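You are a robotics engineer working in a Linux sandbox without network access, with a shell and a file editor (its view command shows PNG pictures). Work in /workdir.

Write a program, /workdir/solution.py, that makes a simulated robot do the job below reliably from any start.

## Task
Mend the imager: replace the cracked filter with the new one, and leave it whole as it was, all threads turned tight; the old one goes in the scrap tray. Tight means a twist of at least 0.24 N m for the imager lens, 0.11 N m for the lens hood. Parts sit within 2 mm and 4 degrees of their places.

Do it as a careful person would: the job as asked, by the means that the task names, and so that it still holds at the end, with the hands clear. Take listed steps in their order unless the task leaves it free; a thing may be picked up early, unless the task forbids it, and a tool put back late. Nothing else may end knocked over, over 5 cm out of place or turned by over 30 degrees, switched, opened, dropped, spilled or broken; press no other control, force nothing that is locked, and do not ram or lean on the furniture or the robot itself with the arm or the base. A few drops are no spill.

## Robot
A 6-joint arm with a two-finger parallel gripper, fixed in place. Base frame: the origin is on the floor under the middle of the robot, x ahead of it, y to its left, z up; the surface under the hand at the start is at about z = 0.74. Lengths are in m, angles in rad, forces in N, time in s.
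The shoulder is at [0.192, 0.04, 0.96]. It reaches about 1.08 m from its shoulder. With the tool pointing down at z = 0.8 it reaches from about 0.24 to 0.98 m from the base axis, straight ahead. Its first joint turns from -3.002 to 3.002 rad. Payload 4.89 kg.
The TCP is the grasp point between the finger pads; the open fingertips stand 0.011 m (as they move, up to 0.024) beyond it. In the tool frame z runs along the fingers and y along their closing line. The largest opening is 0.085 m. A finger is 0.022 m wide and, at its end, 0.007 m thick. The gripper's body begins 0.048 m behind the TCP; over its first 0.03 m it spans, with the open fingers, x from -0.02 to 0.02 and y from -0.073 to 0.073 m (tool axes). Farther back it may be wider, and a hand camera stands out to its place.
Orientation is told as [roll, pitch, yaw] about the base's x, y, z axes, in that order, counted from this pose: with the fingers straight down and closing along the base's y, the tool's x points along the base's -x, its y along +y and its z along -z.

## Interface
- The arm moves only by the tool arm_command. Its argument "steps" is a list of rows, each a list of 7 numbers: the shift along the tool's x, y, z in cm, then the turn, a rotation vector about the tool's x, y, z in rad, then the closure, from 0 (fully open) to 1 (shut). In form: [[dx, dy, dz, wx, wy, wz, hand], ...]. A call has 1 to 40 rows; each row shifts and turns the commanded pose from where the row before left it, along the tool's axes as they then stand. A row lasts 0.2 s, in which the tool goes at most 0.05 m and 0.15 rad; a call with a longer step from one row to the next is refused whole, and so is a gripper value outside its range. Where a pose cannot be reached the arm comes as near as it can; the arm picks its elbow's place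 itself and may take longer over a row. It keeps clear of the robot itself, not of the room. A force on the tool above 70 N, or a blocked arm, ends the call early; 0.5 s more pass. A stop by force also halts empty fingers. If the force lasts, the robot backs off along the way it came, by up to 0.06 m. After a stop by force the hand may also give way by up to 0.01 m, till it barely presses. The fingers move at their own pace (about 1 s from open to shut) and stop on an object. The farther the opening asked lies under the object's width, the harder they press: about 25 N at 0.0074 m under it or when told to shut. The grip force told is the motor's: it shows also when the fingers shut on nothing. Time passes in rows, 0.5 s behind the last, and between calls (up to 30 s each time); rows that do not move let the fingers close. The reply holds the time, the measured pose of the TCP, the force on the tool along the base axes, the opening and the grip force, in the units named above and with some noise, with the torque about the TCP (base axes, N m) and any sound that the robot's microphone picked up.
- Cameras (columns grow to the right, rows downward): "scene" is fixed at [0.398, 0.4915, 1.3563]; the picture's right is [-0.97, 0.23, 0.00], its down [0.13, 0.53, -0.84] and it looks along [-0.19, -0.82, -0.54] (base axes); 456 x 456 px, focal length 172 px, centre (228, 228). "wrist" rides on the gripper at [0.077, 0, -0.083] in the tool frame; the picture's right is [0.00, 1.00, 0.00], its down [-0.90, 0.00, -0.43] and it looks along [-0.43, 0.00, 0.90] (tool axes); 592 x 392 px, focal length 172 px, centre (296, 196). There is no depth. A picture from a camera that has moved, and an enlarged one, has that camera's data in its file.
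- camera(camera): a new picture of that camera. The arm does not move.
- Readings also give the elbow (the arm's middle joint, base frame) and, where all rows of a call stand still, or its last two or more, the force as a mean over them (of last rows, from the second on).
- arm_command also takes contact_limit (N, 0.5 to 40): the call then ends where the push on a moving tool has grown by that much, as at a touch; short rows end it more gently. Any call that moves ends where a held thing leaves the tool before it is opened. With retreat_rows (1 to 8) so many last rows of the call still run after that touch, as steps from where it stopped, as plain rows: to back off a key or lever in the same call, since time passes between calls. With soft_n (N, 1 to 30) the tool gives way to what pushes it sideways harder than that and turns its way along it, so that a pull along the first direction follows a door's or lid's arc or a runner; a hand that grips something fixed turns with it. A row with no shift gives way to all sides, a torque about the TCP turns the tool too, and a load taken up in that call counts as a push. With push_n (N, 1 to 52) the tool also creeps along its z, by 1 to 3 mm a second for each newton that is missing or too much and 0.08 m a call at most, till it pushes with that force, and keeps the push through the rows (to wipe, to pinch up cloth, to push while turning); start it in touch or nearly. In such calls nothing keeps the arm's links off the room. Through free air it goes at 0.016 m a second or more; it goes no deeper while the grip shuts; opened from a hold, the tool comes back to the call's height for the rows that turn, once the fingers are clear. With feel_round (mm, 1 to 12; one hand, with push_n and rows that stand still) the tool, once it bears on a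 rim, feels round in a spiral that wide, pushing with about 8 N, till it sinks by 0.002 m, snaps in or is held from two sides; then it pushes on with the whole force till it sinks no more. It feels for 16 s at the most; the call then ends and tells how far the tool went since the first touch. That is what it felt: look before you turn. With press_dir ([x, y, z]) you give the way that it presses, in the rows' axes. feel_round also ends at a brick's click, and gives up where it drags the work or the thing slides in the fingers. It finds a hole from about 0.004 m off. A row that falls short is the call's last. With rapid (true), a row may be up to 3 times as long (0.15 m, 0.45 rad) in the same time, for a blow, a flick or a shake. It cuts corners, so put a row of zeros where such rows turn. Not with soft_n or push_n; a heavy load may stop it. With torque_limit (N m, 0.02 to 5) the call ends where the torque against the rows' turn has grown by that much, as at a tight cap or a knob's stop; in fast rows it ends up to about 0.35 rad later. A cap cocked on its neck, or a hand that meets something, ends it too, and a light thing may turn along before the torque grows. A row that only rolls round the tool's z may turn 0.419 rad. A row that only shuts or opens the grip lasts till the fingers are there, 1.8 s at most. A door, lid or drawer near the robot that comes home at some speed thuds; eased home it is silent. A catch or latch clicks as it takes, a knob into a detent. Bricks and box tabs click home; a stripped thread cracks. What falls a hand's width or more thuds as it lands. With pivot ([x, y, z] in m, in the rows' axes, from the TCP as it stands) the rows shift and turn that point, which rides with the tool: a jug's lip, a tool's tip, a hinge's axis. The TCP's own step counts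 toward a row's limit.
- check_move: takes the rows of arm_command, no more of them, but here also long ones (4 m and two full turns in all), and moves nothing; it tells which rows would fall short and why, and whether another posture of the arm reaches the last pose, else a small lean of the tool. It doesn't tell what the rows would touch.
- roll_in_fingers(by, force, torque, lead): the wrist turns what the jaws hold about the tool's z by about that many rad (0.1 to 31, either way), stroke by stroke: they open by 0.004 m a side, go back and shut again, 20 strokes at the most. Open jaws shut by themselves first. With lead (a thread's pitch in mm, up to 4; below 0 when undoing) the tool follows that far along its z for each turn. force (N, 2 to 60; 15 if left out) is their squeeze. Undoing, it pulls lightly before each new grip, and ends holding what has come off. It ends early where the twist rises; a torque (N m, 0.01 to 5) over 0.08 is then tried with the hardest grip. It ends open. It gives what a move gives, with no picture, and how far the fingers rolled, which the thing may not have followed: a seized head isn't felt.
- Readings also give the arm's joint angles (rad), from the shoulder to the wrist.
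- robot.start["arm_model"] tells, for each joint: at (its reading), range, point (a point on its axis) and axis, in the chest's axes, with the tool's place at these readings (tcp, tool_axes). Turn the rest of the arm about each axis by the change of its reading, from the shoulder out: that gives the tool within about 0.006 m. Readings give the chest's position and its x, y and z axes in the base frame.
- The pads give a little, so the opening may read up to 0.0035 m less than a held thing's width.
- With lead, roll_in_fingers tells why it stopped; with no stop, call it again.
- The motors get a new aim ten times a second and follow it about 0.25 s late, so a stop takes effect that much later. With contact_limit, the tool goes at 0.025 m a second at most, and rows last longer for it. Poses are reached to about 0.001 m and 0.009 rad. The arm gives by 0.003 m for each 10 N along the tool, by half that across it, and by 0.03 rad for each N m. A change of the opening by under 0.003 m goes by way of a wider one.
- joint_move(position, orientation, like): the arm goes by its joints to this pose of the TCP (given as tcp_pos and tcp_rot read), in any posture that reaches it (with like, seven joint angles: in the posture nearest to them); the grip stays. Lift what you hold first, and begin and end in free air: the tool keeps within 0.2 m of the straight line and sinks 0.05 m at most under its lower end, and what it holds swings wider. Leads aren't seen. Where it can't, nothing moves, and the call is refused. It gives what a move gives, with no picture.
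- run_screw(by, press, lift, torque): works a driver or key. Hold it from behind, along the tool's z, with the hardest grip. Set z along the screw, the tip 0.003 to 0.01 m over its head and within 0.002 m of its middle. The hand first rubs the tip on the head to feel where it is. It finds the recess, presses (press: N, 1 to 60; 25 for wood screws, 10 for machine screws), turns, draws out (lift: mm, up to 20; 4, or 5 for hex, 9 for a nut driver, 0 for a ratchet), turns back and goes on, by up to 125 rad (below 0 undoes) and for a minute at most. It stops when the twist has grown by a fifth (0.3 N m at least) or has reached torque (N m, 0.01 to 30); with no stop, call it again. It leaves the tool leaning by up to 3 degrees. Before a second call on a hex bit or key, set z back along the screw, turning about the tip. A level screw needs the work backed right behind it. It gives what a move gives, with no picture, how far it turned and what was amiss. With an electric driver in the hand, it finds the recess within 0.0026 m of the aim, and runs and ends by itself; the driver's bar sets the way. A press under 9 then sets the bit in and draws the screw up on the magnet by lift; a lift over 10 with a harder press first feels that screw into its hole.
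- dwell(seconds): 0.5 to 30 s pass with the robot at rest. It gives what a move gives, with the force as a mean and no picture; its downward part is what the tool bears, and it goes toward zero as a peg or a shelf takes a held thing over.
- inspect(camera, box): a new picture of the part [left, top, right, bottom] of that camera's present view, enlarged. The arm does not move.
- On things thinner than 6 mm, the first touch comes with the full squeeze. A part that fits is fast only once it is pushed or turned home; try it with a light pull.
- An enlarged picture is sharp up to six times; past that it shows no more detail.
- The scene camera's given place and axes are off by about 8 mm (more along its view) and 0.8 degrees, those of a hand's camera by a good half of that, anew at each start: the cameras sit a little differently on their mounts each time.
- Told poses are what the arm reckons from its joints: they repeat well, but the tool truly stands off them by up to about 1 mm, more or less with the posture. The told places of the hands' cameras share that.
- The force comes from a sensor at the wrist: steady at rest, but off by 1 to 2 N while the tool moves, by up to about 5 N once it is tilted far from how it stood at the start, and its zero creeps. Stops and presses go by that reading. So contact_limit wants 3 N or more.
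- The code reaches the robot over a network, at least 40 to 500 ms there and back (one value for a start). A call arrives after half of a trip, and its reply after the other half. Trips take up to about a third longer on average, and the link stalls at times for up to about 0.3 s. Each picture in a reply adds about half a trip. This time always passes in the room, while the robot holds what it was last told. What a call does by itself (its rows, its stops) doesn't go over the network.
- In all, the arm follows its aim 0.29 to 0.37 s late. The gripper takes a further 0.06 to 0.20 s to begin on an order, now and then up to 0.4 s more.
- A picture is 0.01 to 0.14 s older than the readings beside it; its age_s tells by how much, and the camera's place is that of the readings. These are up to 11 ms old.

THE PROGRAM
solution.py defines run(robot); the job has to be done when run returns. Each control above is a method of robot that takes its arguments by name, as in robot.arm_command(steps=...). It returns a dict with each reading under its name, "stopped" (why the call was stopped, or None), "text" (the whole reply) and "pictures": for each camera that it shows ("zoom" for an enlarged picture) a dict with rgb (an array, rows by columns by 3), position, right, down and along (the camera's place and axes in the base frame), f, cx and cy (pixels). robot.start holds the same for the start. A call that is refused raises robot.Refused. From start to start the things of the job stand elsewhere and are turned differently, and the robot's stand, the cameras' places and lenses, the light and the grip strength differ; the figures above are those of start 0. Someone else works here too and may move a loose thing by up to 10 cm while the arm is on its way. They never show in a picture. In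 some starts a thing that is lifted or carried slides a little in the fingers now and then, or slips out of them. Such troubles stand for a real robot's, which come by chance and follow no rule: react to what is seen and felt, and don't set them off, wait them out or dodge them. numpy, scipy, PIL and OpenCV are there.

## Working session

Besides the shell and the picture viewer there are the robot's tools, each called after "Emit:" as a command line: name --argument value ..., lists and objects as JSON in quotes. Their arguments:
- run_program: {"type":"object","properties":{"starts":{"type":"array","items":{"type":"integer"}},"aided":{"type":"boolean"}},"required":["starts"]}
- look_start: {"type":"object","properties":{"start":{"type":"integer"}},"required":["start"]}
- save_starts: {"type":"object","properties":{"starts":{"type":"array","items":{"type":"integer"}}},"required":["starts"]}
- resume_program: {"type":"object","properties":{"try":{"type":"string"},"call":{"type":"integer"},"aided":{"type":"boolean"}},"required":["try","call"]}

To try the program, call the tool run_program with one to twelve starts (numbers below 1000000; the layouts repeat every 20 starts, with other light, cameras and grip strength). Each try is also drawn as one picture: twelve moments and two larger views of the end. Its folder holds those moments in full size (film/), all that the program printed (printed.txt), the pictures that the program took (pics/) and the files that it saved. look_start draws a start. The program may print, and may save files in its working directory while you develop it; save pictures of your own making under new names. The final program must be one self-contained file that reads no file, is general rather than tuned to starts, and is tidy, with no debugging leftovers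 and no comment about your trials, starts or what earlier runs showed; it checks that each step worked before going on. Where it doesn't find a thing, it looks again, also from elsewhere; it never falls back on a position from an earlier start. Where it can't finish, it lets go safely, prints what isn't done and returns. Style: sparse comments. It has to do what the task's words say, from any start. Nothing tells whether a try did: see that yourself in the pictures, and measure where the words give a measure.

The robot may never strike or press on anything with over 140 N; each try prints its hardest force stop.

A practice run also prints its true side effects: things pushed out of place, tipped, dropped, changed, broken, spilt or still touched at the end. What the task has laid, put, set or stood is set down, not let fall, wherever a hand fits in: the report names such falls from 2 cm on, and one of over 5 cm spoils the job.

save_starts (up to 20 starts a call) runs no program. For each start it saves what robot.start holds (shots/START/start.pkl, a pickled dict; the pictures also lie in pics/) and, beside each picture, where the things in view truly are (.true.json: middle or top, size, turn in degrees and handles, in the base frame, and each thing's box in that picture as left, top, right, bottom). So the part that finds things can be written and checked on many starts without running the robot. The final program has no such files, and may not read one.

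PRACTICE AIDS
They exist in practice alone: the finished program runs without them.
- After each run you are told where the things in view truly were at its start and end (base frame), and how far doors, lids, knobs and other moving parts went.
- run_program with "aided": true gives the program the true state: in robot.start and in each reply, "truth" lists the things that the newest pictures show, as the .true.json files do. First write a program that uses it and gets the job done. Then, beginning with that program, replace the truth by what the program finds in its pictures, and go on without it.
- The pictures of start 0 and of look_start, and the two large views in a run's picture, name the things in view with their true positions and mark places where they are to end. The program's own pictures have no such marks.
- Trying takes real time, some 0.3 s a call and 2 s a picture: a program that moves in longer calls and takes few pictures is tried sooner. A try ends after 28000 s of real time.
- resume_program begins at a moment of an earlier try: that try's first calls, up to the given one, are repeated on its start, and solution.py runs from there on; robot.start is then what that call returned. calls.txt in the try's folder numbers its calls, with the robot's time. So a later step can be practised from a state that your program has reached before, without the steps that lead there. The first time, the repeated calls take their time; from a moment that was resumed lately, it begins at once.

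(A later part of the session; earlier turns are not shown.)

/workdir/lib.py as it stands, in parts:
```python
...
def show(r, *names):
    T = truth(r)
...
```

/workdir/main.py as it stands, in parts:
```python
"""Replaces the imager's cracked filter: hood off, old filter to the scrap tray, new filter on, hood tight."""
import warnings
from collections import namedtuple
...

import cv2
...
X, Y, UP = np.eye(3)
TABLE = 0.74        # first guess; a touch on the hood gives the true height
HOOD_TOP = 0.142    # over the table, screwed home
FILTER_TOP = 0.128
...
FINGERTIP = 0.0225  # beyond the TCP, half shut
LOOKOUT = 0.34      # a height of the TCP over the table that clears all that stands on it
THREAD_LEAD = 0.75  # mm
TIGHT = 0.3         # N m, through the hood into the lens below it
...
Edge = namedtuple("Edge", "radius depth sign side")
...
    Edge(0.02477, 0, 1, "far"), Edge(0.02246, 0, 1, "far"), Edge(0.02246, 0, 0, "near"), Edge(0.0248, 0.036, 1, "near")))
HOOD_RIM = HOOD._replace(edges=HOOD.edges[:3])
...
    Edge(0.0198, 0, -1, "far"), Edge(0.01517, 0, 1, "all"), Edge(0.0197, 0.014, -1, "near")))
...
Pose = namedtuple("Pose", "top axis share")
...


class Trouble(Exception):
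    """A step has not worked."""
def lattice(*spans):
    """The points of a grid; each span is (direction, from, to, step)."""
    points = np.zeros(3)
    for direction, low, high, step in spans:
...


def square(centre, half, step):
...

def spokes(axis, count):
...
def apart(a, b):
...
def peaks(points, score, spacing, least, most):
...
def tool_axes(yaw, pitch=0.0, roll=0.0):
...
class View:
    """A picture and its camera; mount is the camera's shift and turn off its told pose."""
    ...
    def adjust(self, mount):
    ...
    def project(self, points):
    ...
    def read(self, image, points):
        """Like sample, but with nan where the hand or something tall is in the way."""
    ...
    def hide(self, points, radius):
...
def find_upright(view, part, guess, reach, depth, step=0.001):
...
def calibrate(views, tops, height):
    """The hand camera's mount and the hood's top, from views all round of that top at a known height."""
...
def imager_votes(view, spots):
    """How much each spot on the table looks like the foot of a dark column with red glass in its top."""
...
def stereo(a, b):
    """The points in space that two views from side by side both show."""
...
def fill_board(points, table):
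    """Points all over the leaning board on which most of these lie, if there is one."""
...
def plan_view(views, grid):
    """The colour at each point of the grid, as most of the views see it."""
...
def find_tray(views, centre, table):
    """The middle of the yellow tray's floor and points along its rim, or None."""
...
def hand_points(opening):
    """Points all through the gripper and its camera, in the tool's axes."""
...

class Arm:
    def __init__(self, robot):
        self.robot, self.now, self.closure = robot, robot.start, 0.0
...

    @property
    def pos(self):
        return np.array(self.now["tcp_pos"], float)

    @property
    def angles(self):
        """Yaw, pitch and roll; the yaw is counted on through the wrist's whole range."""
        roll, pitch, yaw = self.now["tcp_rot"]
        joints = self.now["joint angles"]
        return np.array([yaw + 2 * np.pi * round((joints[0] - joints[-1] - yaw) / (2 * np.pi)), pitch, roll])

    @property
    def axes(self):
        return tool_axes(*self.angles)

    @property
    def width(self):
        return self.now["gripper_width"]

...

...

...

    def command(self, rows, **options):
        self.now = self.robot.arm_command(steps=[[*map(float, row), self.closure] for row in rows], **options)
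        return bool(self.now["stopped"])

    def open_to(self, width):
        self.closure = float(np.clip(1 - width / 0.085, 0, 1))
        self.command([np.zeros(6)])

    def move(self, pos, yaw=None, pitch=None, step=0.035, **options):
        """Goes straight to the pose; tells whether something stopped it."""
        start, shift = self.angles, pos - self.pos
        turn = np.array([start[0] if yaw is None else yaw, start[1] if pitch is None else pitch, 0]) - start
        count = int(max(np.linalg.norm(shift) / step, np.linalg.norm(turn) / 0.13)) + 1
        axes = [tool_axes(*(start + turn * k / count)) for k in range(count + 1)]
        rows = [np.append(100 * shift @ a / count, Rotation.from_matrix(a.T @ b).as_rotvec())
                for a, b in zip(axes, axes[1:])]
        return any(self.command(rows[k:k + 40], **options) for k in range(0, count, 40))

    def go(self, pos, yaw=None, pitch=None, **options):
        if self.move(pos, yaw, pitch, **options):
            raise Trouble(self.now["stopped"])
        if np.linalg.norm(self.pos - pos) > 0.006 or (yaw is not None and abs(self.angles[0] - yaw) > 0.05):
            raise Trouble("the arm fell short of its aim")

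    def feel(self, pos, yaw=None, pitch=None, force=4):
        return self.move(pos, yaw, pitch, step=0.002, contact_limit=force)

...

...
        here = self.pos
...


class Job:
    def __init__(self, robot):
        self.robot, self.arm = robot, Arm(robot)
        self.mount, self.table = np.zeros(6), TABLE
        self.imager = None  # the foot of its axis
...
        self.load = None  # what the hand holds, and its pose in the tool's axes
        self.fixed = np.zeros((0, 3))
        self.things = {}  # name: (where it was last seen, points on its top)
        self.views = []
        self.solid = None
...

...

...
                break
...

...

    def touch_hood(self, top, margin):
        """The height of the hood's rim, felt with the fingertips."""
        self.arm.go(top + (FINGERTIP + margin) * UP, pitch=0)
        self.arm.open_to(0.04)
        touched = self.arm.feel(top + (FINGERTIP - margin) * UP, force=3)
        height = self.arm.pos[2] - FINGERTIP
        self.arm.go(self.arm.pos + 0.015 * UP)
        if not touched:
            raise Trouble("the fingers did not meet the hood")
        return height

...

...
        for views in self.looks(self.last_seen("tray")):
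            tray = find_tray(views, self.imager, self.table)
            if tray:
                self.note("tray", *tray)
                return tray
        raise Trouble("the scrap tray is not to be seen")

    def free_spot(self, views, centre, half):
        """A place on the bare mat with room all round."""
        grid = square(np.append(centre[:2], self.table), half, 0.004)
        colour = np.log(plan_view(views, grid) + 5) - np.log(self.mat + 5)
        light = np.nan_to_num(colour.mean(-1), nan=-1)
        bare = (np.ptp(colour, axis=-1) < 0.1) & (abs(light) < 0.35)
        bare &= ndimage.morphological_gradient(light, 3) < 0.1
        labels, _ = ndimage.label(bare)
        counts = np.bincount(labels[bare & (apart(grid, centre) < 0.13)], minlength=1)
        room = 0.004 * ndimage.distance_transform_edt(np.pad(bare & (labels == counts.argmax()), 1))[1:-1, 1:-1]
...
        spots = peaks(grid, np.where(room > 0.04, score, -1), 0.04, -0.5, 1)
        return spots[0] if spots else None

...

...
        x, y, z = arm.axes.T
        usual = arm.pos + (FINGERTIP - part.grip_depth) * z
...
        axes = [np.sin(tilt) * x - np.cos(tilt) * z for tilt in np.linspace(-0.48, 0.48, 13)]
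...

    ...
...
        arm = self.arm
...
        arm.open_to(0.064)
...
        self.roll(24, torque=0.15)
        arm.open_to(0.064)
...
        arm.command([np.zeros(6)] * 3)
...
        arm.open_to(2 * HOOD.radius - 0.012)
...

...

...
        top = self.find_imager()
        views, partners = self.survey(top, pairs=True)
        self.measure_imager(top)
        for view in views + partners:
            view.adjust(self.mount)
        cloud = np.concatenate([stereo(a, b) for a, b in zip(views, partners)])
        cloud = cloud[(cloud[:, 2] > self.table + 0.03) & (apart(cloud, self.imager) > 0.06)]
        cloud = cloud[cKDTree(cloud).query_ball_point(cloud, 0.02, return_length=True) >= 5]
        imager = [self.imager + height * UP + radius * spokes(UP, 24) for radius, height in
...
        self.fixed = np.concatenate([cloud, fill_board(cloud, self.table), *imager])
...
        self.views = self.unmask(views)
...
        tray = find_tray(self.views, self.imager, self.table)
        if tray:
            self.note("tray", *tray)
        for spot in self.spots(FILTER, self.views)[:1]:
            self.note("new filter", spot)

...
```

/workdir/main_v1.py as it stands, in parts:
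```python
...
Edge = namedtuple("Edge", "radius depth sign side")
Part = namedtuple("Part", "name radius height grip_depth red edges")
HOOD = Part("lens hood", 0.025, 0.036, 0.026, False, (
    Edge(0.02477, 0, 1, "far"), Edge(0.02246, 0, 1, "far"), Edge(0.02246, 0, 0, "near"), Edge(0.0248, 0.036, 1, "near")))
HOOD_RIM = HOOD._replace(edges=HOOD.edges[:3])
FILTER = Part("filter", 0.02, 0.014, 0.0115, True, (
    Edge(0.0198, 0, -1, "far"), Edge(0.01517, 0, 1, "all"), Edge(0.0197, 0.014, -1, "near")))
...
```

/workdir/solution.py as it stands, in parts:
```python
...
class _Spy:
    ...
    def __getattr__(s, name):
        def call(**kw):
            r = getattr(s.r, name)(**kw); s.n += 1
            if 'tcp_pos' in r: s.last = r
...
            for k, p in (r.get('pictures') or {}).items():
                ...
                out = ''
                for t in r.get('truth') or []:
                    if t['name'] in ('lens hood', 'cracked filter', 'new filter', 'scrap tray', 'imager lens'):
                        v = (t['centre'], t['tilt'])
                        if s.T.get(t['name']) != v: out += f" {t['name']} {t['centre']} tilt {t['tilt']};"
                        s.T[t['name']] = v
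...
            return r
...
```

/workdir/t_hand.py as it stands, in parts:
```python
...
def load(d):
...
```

View /workdir/v/a.png

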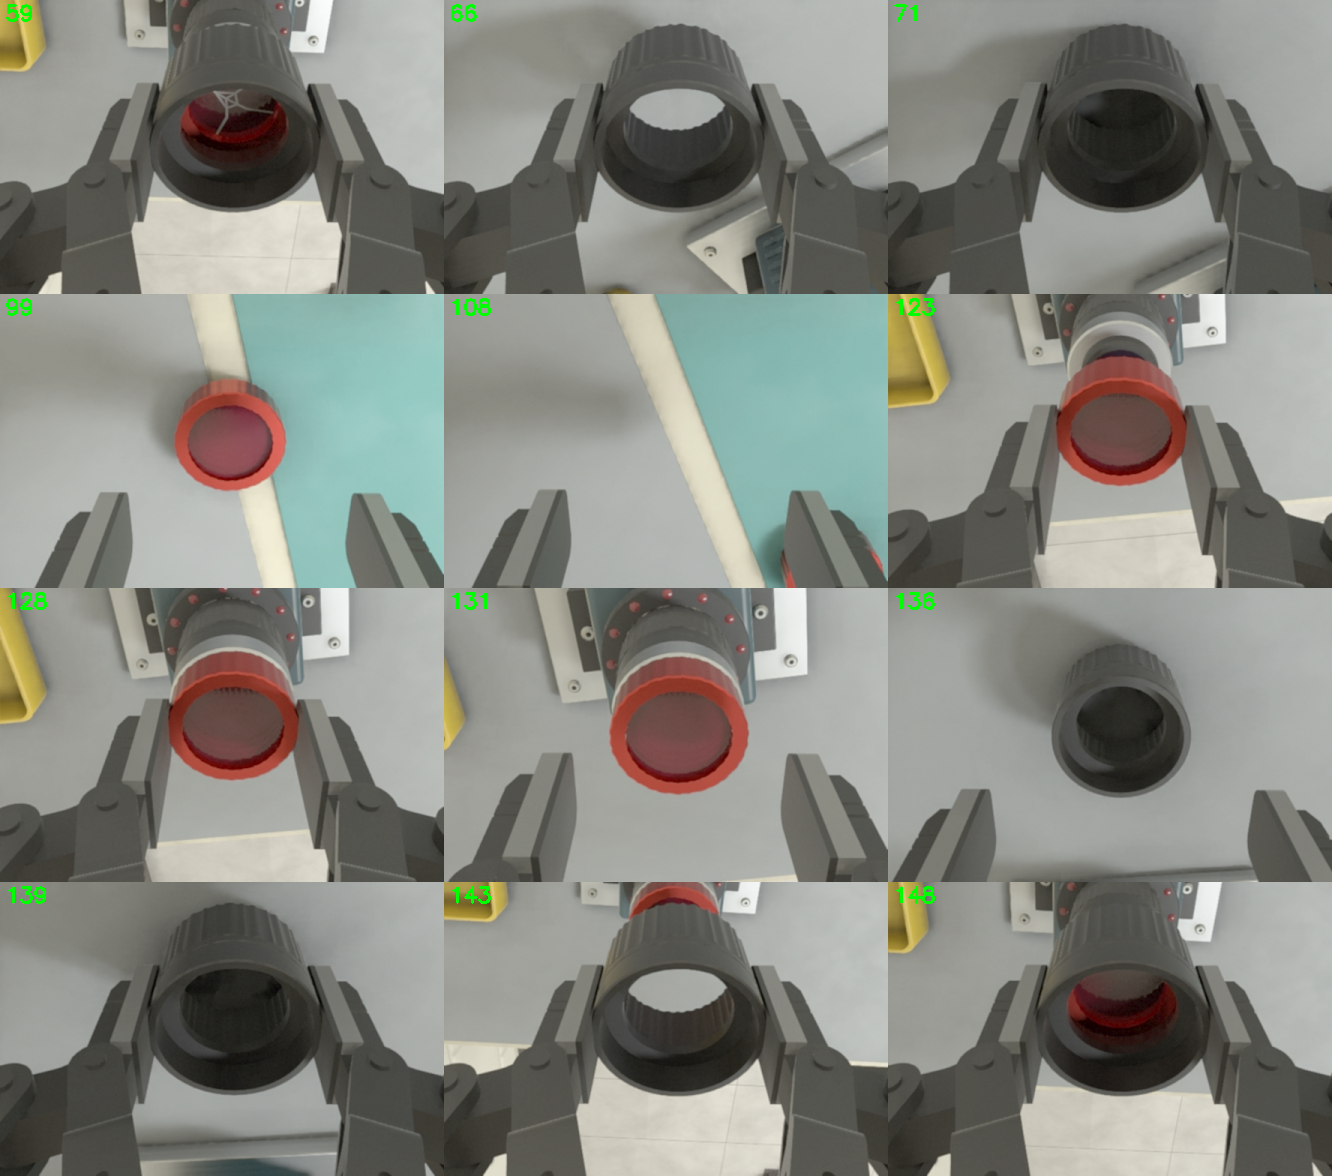

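```bash
cd /workdir && cp main.py main_v1.py && python3 - <<'E'
src=open('main.py').read()
head=src[:src.index('class Arm:')]
tail='''class Arm:
    def __init__(self, robot):
        self.robot, self.now, self.closure = robot, robot.start, 0.0
        model = robot.start["arm_model"]
        points, axes = np.array(model["point"]), np.array(model["axis"])
        wrist = points[6] + axes[6] * ((points[5] - points[6]) @ axes[6])
        upper, fore, self.link = np.linalg.norm(np.cross(np.diff([*points[[1, 3, 4]], wrist], axis=0), axes[1]), axis=1)
        self.shoulder, self.span = points[0] + robot.start["chest position"], upper + fore
        self.offset, self.hand = (wrist - points[0]) @ axes[1], np.linalg.norm(model["tcp"] - wrist)

    @property
    def pos(self):
        return np.array(self.now["tcp_pos"], float)

    @property
    def angles(self):
        """Yaw, pitch and roll; the yaw is counted on through the wrist's whole range."""
        roll, pitch, yaw = self.now["tcp_rot"]
        joints = self.now["joint angles"]
        return np.array([yaw + 2 * np.pi * round((joints[0] - joints[-1] - yaw) / (2 * np.pi)), pitch, roll])

    @property
    def axes(self):
        return tool_axes(*self.angles)

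    @property
    def width(self):
        return self.now["gripper_width"]

    def heading(self, pos):
        """The first joint's angle with the wrist over pos; at this yaw the last joint is midway in its range."""
        x, y, _ = pos - self.shoulder
        return np.arctan2(y, x) - np.arcsin(min(1.0, self.offset / np.hypot(x, y)))

    def reaches(self, pos, yaw, pitch):
        along = tool_axes(yaw, pitch)[:, 2]
        wrist = pos - self.hand * along
        side = tool_axes(self.heading(wrist))[:, 1]
        link = np.cross(along, side)
        link *= self.link / np.linalg.norm(link)
        return np.linalg.norm(wrist - self.offset * side - link - self.shoulder) < self.span - 0.012

    def within(self, pos, yaw, pitch=0.0):
        """The pose, drawn toward the base as far as is needed to reach it."""
        while not self.reaches(pos, yaw, pitch) and apart(pos, 0) > 0.4:
            pos = pos * [0.995, 0.995, 1]
        return pos, yaw, pitch

    def command(self, rows, **options):
        self.now = self.robot.arm_command(steps=[[*map(float, row), self.closure] for row in rows], **options)
        return bool(self.now["stopped"])

    def open_to(self, width):
        self.closure = float(np.clip(1 - width / 0.085, 0, 1))
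        self.command([np.zeros(6)])

    def move(self, pos, yaw=None, pitch=None, step=0.035, **options):
        """Goes straight to the pose; tells whether something stopped it."""
        start, shift = self.angles, pos - self.pos
        turn = np.array([start[0] if yaw is None else yaw, start[1] if pitch is None else pitch, 0]) - start
        count = int(max(np.linalg.norm(shift) / step, np.linalg.norm(turn) / 0.13)) + 1
        axes = [tool_axes(*(start + turn * k / count)) for k in range(count + 1)]
        rows = [np.append(100 * shift @ a / count, Rotation.from_matrix(a.T @ b).as_rotvec())
                for a, b in zip(axes, axes[1:])]
        return any(self.command(rows[k:k + 40], **options) for k in range(0, count, 40))

    def go(self, pos, yaw=None, pitch=None, **options):
        if self.move(pos, yaw, pitch, **options):
            raise Trouble(self.now["stopped"])
        if np.linalg.norm(self.pos - pos) > 0.006 or (yaw is not None and abs(self.angles[0] - yaw) > 0.05):
            raise Trouble("the arm fell short of its aim")

    def feel(self, pos, yaw=None, pitch=None, force=4):
        return self.move(pos, yaw, pitch, step=0.002, contact_limit=force)

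    def rise(self, height):
        if height > self.pos[2] + 0.005:
            self.go(*self.within(np.append(self.pos[:2], height), self.angles[0]))

    def swing(self, bearing, radius):
        """Goes round the base at the present height."""
        here = self.pos
        start = np.arctan2(here[1], here[0])
        count = int(abs(bearing - start) / 0.6) + 1
        for a, r in np.linspace((start, apart(here, 0)), (bearing, radius), count + 1)[1:]:
            pos = np.array([r * np.cos(a), r * np.sin(a), here[2]])
            self.go(pos, self.angles[0] + self.heading(pos) - self.heading(self.pos), 0)


class Job:
    def __init__(self, robot):
        self.robot, self.arm = robot, Arm(robot)
        self.mount, self.table = np.zeros(6), TABLE
        self.imager = None  # the foot of its axis
        self.mat = None  # the colour of the table round it
        self.load = None  # what the hand holds, and its pose in the tool's axes
        self.fixed = np.zeros((0, 3))
        self.things = {}  # name: (where it was last seen, points on its top)
        self.views = []
        self.solid = None
        self.lens = View(robot.start["pictures"]["wrist"]), self.arm.pos, self.arm.axes

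    def picture(self, camera="wrist"):
        picture = self.robot.camera(camera=camera)["pictures"][camera]
        return View(picture, self.mount) if camera == "wrist" else View(picture, on_hand=False)

    def close_up(self, point, half=0.04):
        """An enlarged picture of what lies within about half of the point."""
        lens, pos, axes = self.lens
        point = pos + axes @ ((point - self.arm.pos) @ self.arm.axes)
        size = np.array(lens.rgb.shape[1::-1])
        rows = np.clip(2 * lens.f * half / np.linalg.norm(point - lens.pos), size[1] / 6, size[1])
        box = np.round(size * rows / size[1])
        corner = np.clip(np.round(lens.project(point) - box / 2), 0, size - box)
        reply = self.robot.inspect(camera="wrist", box=[int(k) for k in (*corner, *(corner + box))])
        return View(reply["pictures"]["zoom"], self.mount)

    # Keeping clear of things

    def note(self, name, place=None, tops=None):
        """Records where a loose thing stands, or that it stands there no more."""
        self.things.pop(name, None)
        if place is not None:
            self.things[name] = place, place + PARTS[name].radius * spokes(UP, 16) if tops is None else tops
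        self.solid = None

    def last_seen(self, name):
        return self.things[name][0] if name in self.things else None

    def clearance(self, poses, opening, ignore=None):
        if self.solid is None or self.solid[0] != ignore:
            tops = np.concatenate([self.fixed] + [t[1] for name, t in self.things.items() if name != ignore])
            points = (tops[:, None] - np.arange(0, 0.3, 0.005)[:, None] * UP).reshape(-1, 3)
            self.solid = ignore, cKDTree(points[points[:, 2] > self.table])
        hand = hand_points(opening)
        if self.load:
            ring = self.load.pose.top + self.load.part.radius * spokes(self.load.pose.axis, 16)
            hand = np.concatenate([hand, ring, ring - self.load.part.height * self.load.pose.axis])
        points = np.concatenate([pos + hand @ tool_axes(yaw, pitch).T for pos, yaw, pitch in poses])
        return min(0.04, self.solid[1].query(points, distance_upper_bound=0.04)[0].min())

    def best_angles(self, place, pose_at, opening, ignore=None, leans=(0, 0.13, 0.26, 0.39)):
        """The yaw and the least lean at which pose_at is within reach and leaves the hand room."""
        arm, options = self.arm, []
        for size in leans:
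            for yaw, lean in product(arm.heading(place) + np.linspace(-2.7, 2.7, 37), {size, -size}):
                pos, _, pitch = pose_at(yaw, lean)
                if arm.reaches(pos + 0.05 * UP, yaw, pitch):
                    room = self.clearance([(pos, yaw, pitch)], opening, ignore)
                    options.append((room - 0.001 * abs(yaw - arm.angles[0]), room, yaw, lean))
            if options and max(options)[1] > 0.004:
                break
        if not options:
            raise Trouble("the place is out of reach")
        return max(options)[2:]

    def travel(self, pos, yaw, pitch=0.0, **descent):
        """Goes up, across and down to the pose, no higher than the way needs."""
        arm = self.arm
        ends = (arm.pos, arm.angles[0]), (pos, yaw)
        count = int(max(apart(arm.pos, pos) / 0.015, abs(yaw - arm.angles[0]) / 0.15)) + 2
        height = max(arm.pos[2], pos[2])
        while True:
            up, over = (arm.within(np.append(p[:2], height), turn) for p, turn in ends)
            way = zip(*(np.linspace(a, b, count) for a, b in zip(up, over)))
            if height > self.table + LOOKOUT or self.clearance(way, arm.width) > 0.02:
                break
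            height += 0.015
        if np.linalg.norm(up[0] - arm.pos) > 0.005:
            arm.go(*up)
        if np.linalg.norm(over[0] - pos) > 0.005:
            arm.go(*over)
            arm.go(pos, yaw, pitch, **descent)
        else:
            arm.go(pos, yaw, pitch)

    # Finding things

    def find_imager(self):
        """Looks along the bench, draws near the likeliest places and gives the hood's top."""
        arm = self.arm
        spots = square(self.table * UP, 1.0, 0.008).reshape(-1, 3)
        spots = spots[(abs(apart(spots, 0) - 0.62) < 0.33) & (spots[:, 0] > -0.3)]
        votes, weights = np.full(len(spots), 0.7), np.ones(len(spots))
        first = np.arctan2(arm.pos[1], arm.pos[0])
        stands = sorted(np.linspace(-1.5, 1.5, 7), key=lambda bearing: abs(bearing - first))
        arm.open_to(0.085)
        arm.rise(self.table + LOOKOUT + 0.04)
        views = [self.picture("scene")]
        for _ in range(24):
            middle = arm.heading(arm.pos)
            for yaw in sorted(middle + np.array([-1.05, 0, 1.05]), reverse=bool(arm.angles[0] > middle)):
                arm.go(arm.pos, yaw, 0)
                views.append(self.picture())
            for view in views:
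                vote = imager_votes(view, spots)
                weight = np.isfinite(vote) * np.clip(0.7 / np.linalg.norm(spots - view.pos, axis=1), 0, 2) ** 2
                votes, weights = votes + weight * np.nan_to_num(vote), weights + weight
            views, score = [], votes / weights - 0.2 * apart(spots, arm.pos)
            spot = spots[score.argmax()]
            if score.max() < 0.8 and stands:
                arm.swing(stands.pop(0), 0.58)
                continue
            stand = spot * min(1, 0.72 / apart(spot, 0))
            near = apart(stand, arm.pos) < 0.08
            arm.swing(np.arctan2(spot[1], spot[0]), max(0.4, apart(stand, 0)))
            if near or apart(spot, 0) < 0.4:
                guess = spot + HOOD_TOP * UP
                hood = find_upright(self.close_up(guess), HOOD_RIM, guess, 0.025, 0.036, 0.0015)
                if hood.share > 0.6:
                    return hood.top
                votes[apart(spots, spot) < 0.04] = -1e3
        raise Trouble("the imager is not to be seen")

    def survey(self, place, pairs=False):
        """Pictures all round from high over the place; with pairs, each has a partner beside it."""
        arm, views, partners = self.arm, [], []
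        above, middle = np.append(place[:2], self.table + LOOKOUT), arm.heading(place)
        arm.rise(above[2])
        for yaw in sorted(middle + np.array([-2.35, -0.8, 0.8, 2.35]), reverse=bool(arm.angles[0] > middle)):
            arm.go(*arm.within(above, yaw))
            views.append(self.picture())
            if pairs:
                arm.go(*arm.within(arm.pos + 0.036 * arm.axes[:, 1], yaw))
                partners.append(self.picture())
        return views, partners

    def touch_hood(self, top, margin):
        """The height of the hood's rim, felt with the fingertips."""
        self.arm.go(top + (FINGERTIP + margin) * UP, pitch=0)
        self.arm.open_to(0.04)
        touched = self.arm.feel(top + (FINGERTIP - margin) * UP, force=3)
        height = self.arm.pos[2] - FINGERTIP
        self.arm.go(self.arm.pos + 0.015 * UP)
        if not touched:
            raise Trouble("the fingers did not meet the hood")
        return height

    def measure_imager(self, top):
        """Finds the imager's axis and height, and how the hand's camera really sits."""
        arm, views, tops = self.arm, [], []
        middle = arm.heading(top)
        sense = 1 if arm.angles[0] > middle else -1
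        rounds = (((2.35, 0, 0), (0.8, 0.03, 0.03), (-0.8, 0, 0), (-2.35, 0.02, -0.03)),
                  ((-2.35, 0, 0), (-0.8, 0, 0), (0.8, 0, 0)))
        for stands, height, reach, depth in zip(rounds, (0.075, 0.03), (0.018, 0.004), (0.024, 0.006)):
            for turn, ahead, aside in stands:
                yaw = middle + sense * turn
                arm.go(*arm.within(top + tool_axes(yaw) @ [-ahead, aside, -height], yaw))
                view = self.close_up(top, 0.055)
                hood = find_upright(view, HOOD_RIM, top, reach, depth)
                if hood.share > 0.5:
                    views.append(view)
                    tops.append(hood.top)
            if len(views) < 3:
                raise Trouble("the hood's rim does not show")
            self.mount, top = calibrate(views, tops, np.mean(tops, 0)[2] if height > 0.05 else top[2])
            tops = [top] * len(views)
        self.mount, top = calibrate(views, tops, self.touch_hood(top, 0.022))
        self.imager = top - HOOD_TOP * UP
        self.table = self.imager[2]

    def unmask(self, views):
        """Blanks what is fixed and tall in these views, so that only the table's things are left."""
        for view in views:
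            view.hide(self.fixed, 0.012)
        return views

    def spots(self, part, views):
        """Where on the table the views show something of the part's colour and size, likeliest first."""
        grid = square(self.imager + 0.7 * part.height * UP, 0.45, 0.003)
        colour = plan_view(views, grid)
        if part.red:
            mask = colour[..., 0] > 1.35 * colour[..., 1:].max(-1) + 10
            mask &= colour[..., 1] < 1.5 * colour[..., 2] + 10
        else:
            mask = (colour.max(-1) < 0.6 * self.mat.max()) & (colour[..., 0] < 1.5 * colour[..., 1])
            mask &= colour[..., 1] < 1.5 * colour[..., 2] + 5
        labels, count = ndimage.label(ndimage.binary_closing(mask, iterations=2))
        areas = np.bincount(labels.ravel()) * 0.003 ** 2 / (np.pi * part.radius ** 2)
        mask = ((areas > 0.15) & (areas < 3))[labels] & (labels > 0) & (apart(grid, 0) > 0.3)
        score = ndimage.gaussian_filter(mask.astype(float), 0.6 * part.radius / 0.003)
        return [np.append(spot[:2], self.table + part.height) for spot in peaks(grid, score, 0.04, 0.25, 4)]

    def look_down(self, place):
        """A picture from over the place, past the hand and its load."""
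        def pose_at(yaw, _):
            return np.append(place[:2], self.table + 0.19) - 0.09 * tool_axes(yaw)[:, 0], yaw, 0.0

        place = place * min(1, 0.95 / apart(place, 0))
        self.travel(*pose_at(*self.best_angles(place, pose_at, self.arm.width, leans=[0])))
        return self.unmask([self.picture()])

    def looks(self, place):
        """Ever wider looks for something that was last seen at the place."""
        if place is not None:
            yield self.look_down(place)
        inward = -self.imager * [1, 1, 0] / np.linalg.norm(self.imager[:2])
        for shift in (0 * inward, 0.15 * inward, *(k * np.cross(inward, UP) + 0.08 * inward for k in (-0.15, 0.15))):
            self.views = self.unmask(self.survey(self.imager + shift)[0])
            yield self.views

    def grip_pose(self, part, top, yaw, pitch):
        rise = 0.011 * abs(np.sin(pitch)) * UP
        return top + rise - (FINGERTIP - part.grip_depth) * tool_axes(yaw, pitch)[:, 2], yaw, pitch

    def examine(self, name, top):
        """Stands over the part, ready to take it; gives its pose, or None if it is not there."""
        part = PARTS[name]
        opening = 2 * part.radius + 0.02
        self.arm.open_to(opening)
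        for _ in range(3):
            angles = self.best_angles(top, partial(self.grip_pose, part, top), opening, name)
            self.travel(*self.grip_pose(part, top + 0.05 * UP, *angles), contact_limit=8)
            view = self.close_up(top, 0.05)
            pose = find_upright(view, part, top, 0.02, 0.006)
            if pose.share < 0.6 or (part.red and cracked(view, pose) != (name == "old filter")):
                return None
            if apart(pose.top, top) < 0.005:
                return pose
            top = pose.top
        return None

    def candidates(self, name):
        """Places to try for a part: where it was, round there, anywhere on the table, on the imager."""
        part, last = PARTS[name], self.last_seen(name)
        if last is not None:
            yield last
        self.note(name)
        for count, views in enumerate(self.looks(last)):
            taken = [place for other, (place, _) in self.things.items() if other in PARTS]
            for spot in self.spots(part, views):
                if all(apart(spot, place) > 0.025 for place in taken):
                    yield spot
            if count == 0:
                yield self.imager + part.seat * UP

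    def locate(self, name):
        for place in self.candidates(name):
            pose = self.examine(name, place)
            if pose:
                self.note(name, pose.top)
                return pose
        raise Trouble(f"the {name} is not to be seen")

    def locate_tray(self):
        for views in self.looks(self.last_seen("tray")):
            tray = find_tray(views, self.imager, self.table)
            if tray:
                self.note("tray", *tray)
                return tray
        raise Trouble("the scrap tray is not to be seen")

    def free_spot(self, views, centre, half):
        """A place on the bare mat with room all round."""
        grid = square(np.append(centre[:2], self.table), half, 0.004)
        colour = np.log(plan_view(views, grid) + 5) - np.log(self.mat + 5)
        light = np.nan_to_num(colour.mean(-1), nan=-1)
        bare = (np.ptp(colour, axis=-1) < 0.1) & (abs(light) < 0.35)
        bare &= ndimage.morphological_gradient(light, 3) < 0.1
        labels, _ = ndimage.label(bare)
        counts = np.bincount(labels[bare & (apart(grid, centre) < 0.13)], minlength=1)
        room = 0.004 * ndimage.distance_transform_edt(np.pad(bare & (labels == counts.argmax()), 1))[1:-1, 1:-1]
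        score = np.minimum(room, 0.08) - 0.1 * apart(grid, centre) - 0.2 * (apart(grid, 0) - 0.8).clip(0)
        spots = peaks(grid, np.where(room > 0.04, score, -1), 0.04, -0.5, 1)
        return spots[0] if spots else None

    # Handling

    def check_grip(self):
        name, part, _ = self.load
        if abs(self.arm.width - 2 * part.radius + 0.001) > 0.004:
            self.load = None
            self.note(name, np.append(self.arm.pos[:2], self.table + part.height))
            raise Trouble(f"the {name} is not in the fingers")

    def see_load(self, least=0.45):
        """Measures how the load lies between the fingers; tells whether it showed well enough."""
        self.check_grip()
        arm, part = self.arm, self.load.part
        x, y, z = arm.axes.T
        usual = arm.pos + (FINGERTIP - part.grip_depth) * z
        tops = usual + lattice((x, -0.014, 0.014, 0.001), (z, -0.008, 0.018, 0.001))
        axes = [np.sin(tilt) * x - np.cos(tilt) * z for tilt in np.linspace(-0.48, 0.48, 13)]
        top, axis, share = find_rim(self.close_up(usual + 0.004 * z, 0.042), part, tops, axes, [x, y, z], [y])
        if share > least:
            self.hold(self.load.name, Pose(top, axis, share))
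        return share > least

    def hold(self, name, pose):
        top, axis = np.array([pose.top - self.arm.pos, pose.axis]) @ self.arm.axes
        self.load = Load(name, PARTS[name], Pose(top, axis, pose.share))

    def roll(self, by, **options):
        """Turns the hood on its thread until something ends that; tells what."""
        for _ in range(3):
            self.arm.now = self.robot.roll_in_fingers(by=by, force=30, lead=float(np.sign(by) * THREAD_LEAD), **options)
            if self.arm.now["stopped"]:
                return self.arm.now["stopped"]
        raise Trouble("the hood turns without end")

    def take(self, name, pose):
        arm, part = self.arm, PARTS[name]
        if arm.move(*self.grip_pose(part, pose.top, *arm.angles[:2]), step=0.005, contact_limit=5):
            raise Trouble(f"the fingers met something on their way down to the {name}")
        self.hold(name, pose)
        if part is HOOD and apart(pose.top, self.imager) < 0.004:
            self.load, load = None, self.load
            if "come off" not in self.roll(-24):
                raise Trouble("the hood does not come off")
            self.load = load
        arm.open_to(2 * part.radius - 0.012)
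        self.note(name)
        self.check_grip()
        self.lift(0.03)

    def lift(self, height):
        self.arm.go(self.arm.pos + height * UP, step=0.005, contact_limit=12)

    def carry_pose(self, base, yaw, lean):
        """The tool's pose that holds the load level but for the lean, with its foot over base."""
        _, part, held = self.load
        pitch = np.arctan2(held.axis[0], -held.axis[2]) + lean
        foot = tool_axes(yaw, pitch) @ (held.top - part.height * held.axis)
        return base + part.radius * abs(np.sin(lean)) * UP - foot, yaw, pitch

    def load_top(self):
        return self.arm.pos + self.arm.axes @ self.load.pose.top

    def lower(self, base, approach, **options):
        """Lowers the load until it or the fingers bear on something; gives how far over base it then is."""
        arm, (name, part, _) = self.arm, self.load
        angles = self.best_angles(base, partial(self.carry_pose, base + approach * UP), 2 * part.radius + 0.012, **options)
        self.travel(*self.carry_pose(base + (approach + 0.03) * UP, *angles))
        for gap in (0.012, 0.004):
            if not self.see_load():
                raise Trouble(f"the {name} does not show between the fingers")
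            if arm.move(*self.carry_pose(base + (approach + gap) * UP, *angles), step=0.004, contact_limit=4):
                break
        else:
            if not arm.feel(*self.carry_pose(base - 0.007 * UP, *angles)):
                raise Trouble(f"the {name} met nothing to stand on")
        self.see_load(0.8)
        return arm.pos[2] - self.carry_pose(base, *angles)[0][2]

    def let_go(self):
        name, part, _ = self.load
        self.note(name, self.load_top())
        self.load = None
        self.arm.open_to(2 * part.radius + 0.012)

    def put_down(self, floor):
        if self.lower(floor, 0.003) > 0.009:
            raise Trouble(f"something is in the way of the {self.load.name}")
        self.let_go()
        self.arm.go(self.arm.pos + 0.04 * UP)

    def park(self):
        spot = self.free_spot(self.views, self.imager, 0.3)
        if spot is not None:
            spot = self.free_spot(self.look_down(spot), spot, 0.1)
        if spot is None:
            self.views = self.unmask(self.survey(self.imager)[0])
            raise Trouble(f"there is no room on the mat for the {self.load.name}")
        self.put_down(spot)

    def fit(self, rise, approach, tolerance):
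        """Slides the load over the lens until it is within tolerance of its seat plus rise, and lets go."""
        name, part, _ = self.load
        top = self.imager + (part.seat + rise) * UP
        if self.lower(top - part.height * UP, approach, leans=[0]) > tolerance:
            self.arm.command([np.zeros(6)] * 3, push_n=10, feel_round=4)
            self.see_load(0.8)
            if self.load_top()[2] > top[2] + tolerance + 0.003:
                raise Trouble(f"the {name} does not go on")
        self.let_go()

    def tighten(self):
        """Screws the hood home, then twists it step by step, which tightens the lens as well."""
        arm = self.arm
        grip = self.imager + (HOOD_TOP + FINGERTIP - HOOD.grip_depth) * UP
        arm.open_to(0.064)
        arm.go(grip + 0.002 * UP, pitch=0, contact_limit=8)
        self.roll(24, torque=0.15)
        arm.open_to(0.064)
        arm.go(grip, arm.heading(grip) + 1.0, 0)
        arm.command([np.zeros(6)] * 3)
        rest = arm.now["wrist_torque"][2]
        arm.open_to(2 * HOOD.radius - 0.012)
        for _ in range(120):
            arm.command([[0, 0, 0, 0, 0, 0.012], np.zeros(6), np.zeros(6)])
            if arm.now["wrist_torque"][2] - rest > TIGHT:
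                return arm.open_to(0.064)
        raise Trouble("the hood does not get tight")

    # The steps of the job

    def map_the_bench(self):
        top = self.find_imager()
        views, partners = self.survey(top, pairs=True)
        self.measure_imager(top)
        for view in views + partners:
            view.adjust(self.mount)
        cloud = np.concatenate([stereo(a, b) for a, b in zip(views, partners)])
        cloud = cloud[(cloud[:, 2] > self.table + 0.03) & (apart(cloud, self.imager) > 0.06)]
        cloud = cloud[cKDTree(cloud).query_ball_point(cloud, 0.02, return_length=True) >= 5]
        imager = [self.imager + height * UP + radius * spokes(UP, 24) for radius, height in
                  ((0.008, 0.12), (0.02, 0.12), (0.03, 0.07), (0.042, 0.06), (0.05, 0.025))]
        self.fixed = np.concatenate([cloud, fill_board(cloud, self.table), *imager])
        self.note("old filter", self.imager + FILTER_TOP * UP)
        self.note("hood", self.imager + HOOD_TOP * UP)
        self.views = self.unmask(views)
        self.mat = np.nanmedian(plan_view(self.views, self.imager + 0.12 * spokes(UP, 100)), 0)
        tray = find_tray(self.views, self.imager, self.table)
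        if tray:
            self.note("tray", *tray)
        for spot in self.spots(FILTER, self.views)[:1]:
            self.note("new filter", spot)

    def take_the_hood_off(self):
        if not self.load:
            pose = self.locate("hood")
            if apart(pose.top, self.imager) > 0.1:
                return
            self.take("hood", pose)
        self.park()

    def scrap_the_old_filter(self):
        if not self.load:
            self.take("old filter", self.locate("old filter"))
        self.put_down(self.locate_tray()[0])
        top = self.last_seen("old filter")
        pose = find_upright(self.close_up(top, 0.05), FILTER, top, 0.015, 0.009)
        middle, rim = self.locate_tray()
        if pose.share < 0.6 or apart(rim, pose.top).min() < FILTER.radius or apart(middle, pose.top) > 0.035:
            raise Trouble("the old filter does not lie in the tray")

    def seat_the_new_filter(self):
        top = self.imager + FILTER_TOP * UP
        if not self.load:
            self.take("new filter", self.locate("new filter"))
        self.fit(0, 0.008, 0.0015)
        self.arm.go(top + 0.04 * UP, pitch=0)
        pose = find_rim(self.close_up(top), FILTER, square(top, 0.004, 0.001), [UP], np.eye(3), [X, Y])
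        if pose.share < 0.6 or np.linalg.norm(pose.top - top) > 0.002 or pose.axis[2] < np.cos(0.05):
            raise Trouble("the new filter is not seated")

    def screw_the_hood_on(self):
        top = self.imager + HOOD_TOP * UP
        if not self.load:
            self.take("hood", self.locate("hood"))
        self.fit(0.0023, 0.021, 0.002)
        self.tighten()
        if self.touch_hood(top, 0.008) > top[2] + 0.0012:
            raise Trouble("the hood stands too high")

    def attempt(self, step, tries):
        """Tells whether the step worked."""
        for _ in range(tries):
            try:
                step()
                return True
            except (Trouble, self.robot.Refused) as trouble:
                print(f"Trouble while trying to {wording(step)}: {trouble}")
                self.recover()
        return False

    def recover(self):
        """Backs off upward, with the load if it is still held."""
        arm = self.arm
        arm.command([np.zeros(6)] * 3)
        if self.load:
            with suppress(Trouble):
                self.check_grip()
                return self.lift(0.03)
        if self.load and arm.now["contact_force"][2] < -6:
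            self.let_go()
        if not self.load:
            arm.open_to(min(0.085, max(0.06, arm.width + 0.012)))
            arm.move(arm.pos + 0.04 * UP, step=0.01, contact_limit=12)


def wording(step):
    return step.__name__.replace("_", " ")


def run(robot):
    job = Job(robot)
    steps = [job.map_the_bench, job.take_the_hood_off, job.scrap_the_old_filter, job.seat_the_new_filter,
             job.screw_the_hood_on]
    while steps and job.attempt(steps[0], 5):
        steps.pop(0)
    if steps:
        print("Not done:", "; ".join(map(wording, steps)))
    if job.load:
        job.attempt(job.park, 3)
    with suppress(Trouble):
        job.arm.rise(job.table + LOOKOUT)
'''
head=head.replace('''from collections import namedtuple
''','''from collections import namedtuple
from contextlib import suppress
from functools import partial
from itertools import product
''')
head=head.replace('''Part = namedtuple("Part", "name radius height grip_depth red edges")
HOOD = Part("lens hood", 0.025, 0.036, 0.026, False, (''','''Part = namedtuple("Part", "radius height seat grip_depth red edges")
HOOD = Part(0.025, 0.036, HOOD_TOP, 0.026, False, (''')
head=head.replace('FILTER = Part("filter", 0.02, 0.014, 0.0115, True, (','FILTER = Part(0.02, 0.014, FILTER_TOP, 0.0115, True, (')
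head=head.replace('''Pose = namedtuple("Pose", "top axis share")
''','''PARTS = {"hood": HOOD, "old filter": FILTER, "new filter": FILTER}
Pose = namedtuple("Pose", "top axis share")
Load = namedtuple("Load", "name part pose")
''')
open('main.py','w').write(head+tail)
E
cat > dev.py <<'E'


# ---- development wrapper ----
import pickle as _pickle, builtins as _b, re as _re, time as _time
np.set_printoptions(precision=4, suppress=True, linewidth=200)
_run, _LOG, _LINES = run, [], []
def _log(*a):
    _LINES.append(_re.sub(r'(\d\.\d{4})\d+', r'\1', _re.sub(r'array\(|np.float\d\d\(| +(?= )', '', ' '.join(map(str, a)))))
def print(*a):
    _log('!!', *a); _b.print(*[str(x)[:110] for x in a])
def _trace(cls, name, show):
    f = getattr(cls, name)
    def g(s, *a, **k):
        r = f(s, *a, **k); _log(name, *show(s, r, *a)); return r
    g.__name__ = name
    setattr(cls, name, g)
_trace(Job, 'see_load', lambda s, r, *a: (s.load.name, r, s.load.pose.top, s.load.pose.axis[0], s.arm.width))
_trace(Job, 'lower', lambda s, r, *a: (r, s.arm.angles))
_trace(Job, 'best_angles', lambda s, r, *a: (a[0], np.array(r)))
_trace(Job, 'free_spot', lambda s, r, *a: (r,))
_trace(Job, 'spots', lambda s, r, *a: (np.array(r).round(3).tolist(),))
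_trace(Job, 'touch_hood', lambda s, r, *a: (r, r - a[0][2]))
_trace(Job, 'locate_tray', lambda s, r, *a: (r[0],))
_trace(Job, 'map_the_bench', lambda s, r, *a: (s.imager, s.mount * 1000, {k: v[0] for k, v in s.things.items()}))
_trace(Arm, 'swing', lambda s, r, *a: (s.pos,))
_find_rim, _cracked = find_rim, cracked
def find_rim(view, part, *a):
    r = _find_rim(view, part, *a); _log('rim', 'F' if part.red else 'H', r.top, r.axis, round(r.share, 2)); return r
def cracked(*a):
    r = _cracked(*a); _log('cracked', r); return r
class _Spy:
    def __init__(s, robot):
        s.r, s.start, s.Refused, s.n, s.last, s.T = robot, robot.start, robot.Refused, 0, robot.start, {}
    def __getattr__(s, name):
        def call(**kw):
            r = getattr(s.r, name)(**kw); s.n += 1
            if 'tcp_pos' in r: s.last = r
            if r.get('stopped'): _log(f"  [{s.n}] t={r.get('t')} {name} stopped: {r['stopped'][:70]} F={r.get('contact_force')} p={r.get('tcp_pos')} w={r.get('gripper_width')}")
            for l in r.get('text', '').split('\n'):
                if l.startswith(('sound', 'heard', 'fingers rolled')) or 'thud' in l or 'crack' in l.split(':')[0] or 'short' in l: _log(f'  [{s.n}]', l[:150])
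            if name == 'arm_command' and len(kw['steps']) == 3 and kw['steps'][0][5] and not any(kw['steps'][0][:5]) and not any(kw['steps'][1][:6]):
                if _LINES[-1].startswith('twist'): _LINES[-1] += f" {r['wrist_torque'][2]}"
                else: _log('twist', r['wrist_torque'][2])
            for k, p in (r.get('pictures') or {}).items():
                _LOG.append(dict(p, n=s.n, kind=k, tcp=s.last['tcp_pos'], rot=s.last['tcp_rot'], w=s.last['gripper_width'], truth=r.get('truth')))
                out = ''
                for t in r.get('truth') or []:
                    if t['name'] in ('lens hood', 'cracked filter', 'new filter', 'scrap tray', 'imager lens'):
                        v = (t['centre'], t['tilt'])
                        if s.T.get(t['name']) != v: out += f" {t['name']} {t['centre']} tilt {t['tilt']};"
                        s.T[t['name']] = v
                _log(f"  [{s.n}] {k} t={s.last['t']}{out}")
            return r
        return call
def run(robot):
    spy = _Spy(robot)
    try:
        _run(spy)
    finally:
        _pickle.dump(_LOG, open('log.pkl', 'wb'))
        open('log.txt', 'w').write('\n'.join(_LINES) + '\n')
E
cat > devfind.py <<'E'

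def _run(robot):
    job = Job(robot)
    top = job.find_imager()
    _b.print(top.round(3), job.arm.now['t'], robot.n)
E
cat main.py dev.py devfind.py > solution.py; python3 -c "
import pickle,numpy as np,solution as S
class R: start=pickle.load(open('shots/0/start.pkl','rb'))
a=S.Arm(R); print(a.span,a.link,a.offset,a.hand,a.heading(a.pos))
for z in (.77,.93,1.08):
  for p in (0,-.13,-.26,-.39):
    q=a.within(np.array([1.2,0,z]),-0.15,p)[0]; print(z,p,round(q[0]-.06,3),end=' | ')
  print()
"
```

```text
0.8171315882095738 0.09994796374845581 0.133975495987892 0.2420842422849248 -1.2750380013929457
0.77 0 0.912 | 0.77 -0.13 0.942 | 0.77 -0.26 0.972 | 0.77 -0.39 0.993 | 
0.93 0 0.883 | 0.93 -0.13 0.917 | 0.93 -0.26 0.952 | 0.93 -0.39 0.983 | 
1.08 0 0.828 | 1.08 -0.13 0.865 | 1.08 -0.26 0.902 | 1.08 -0.39 0.937 | 
```

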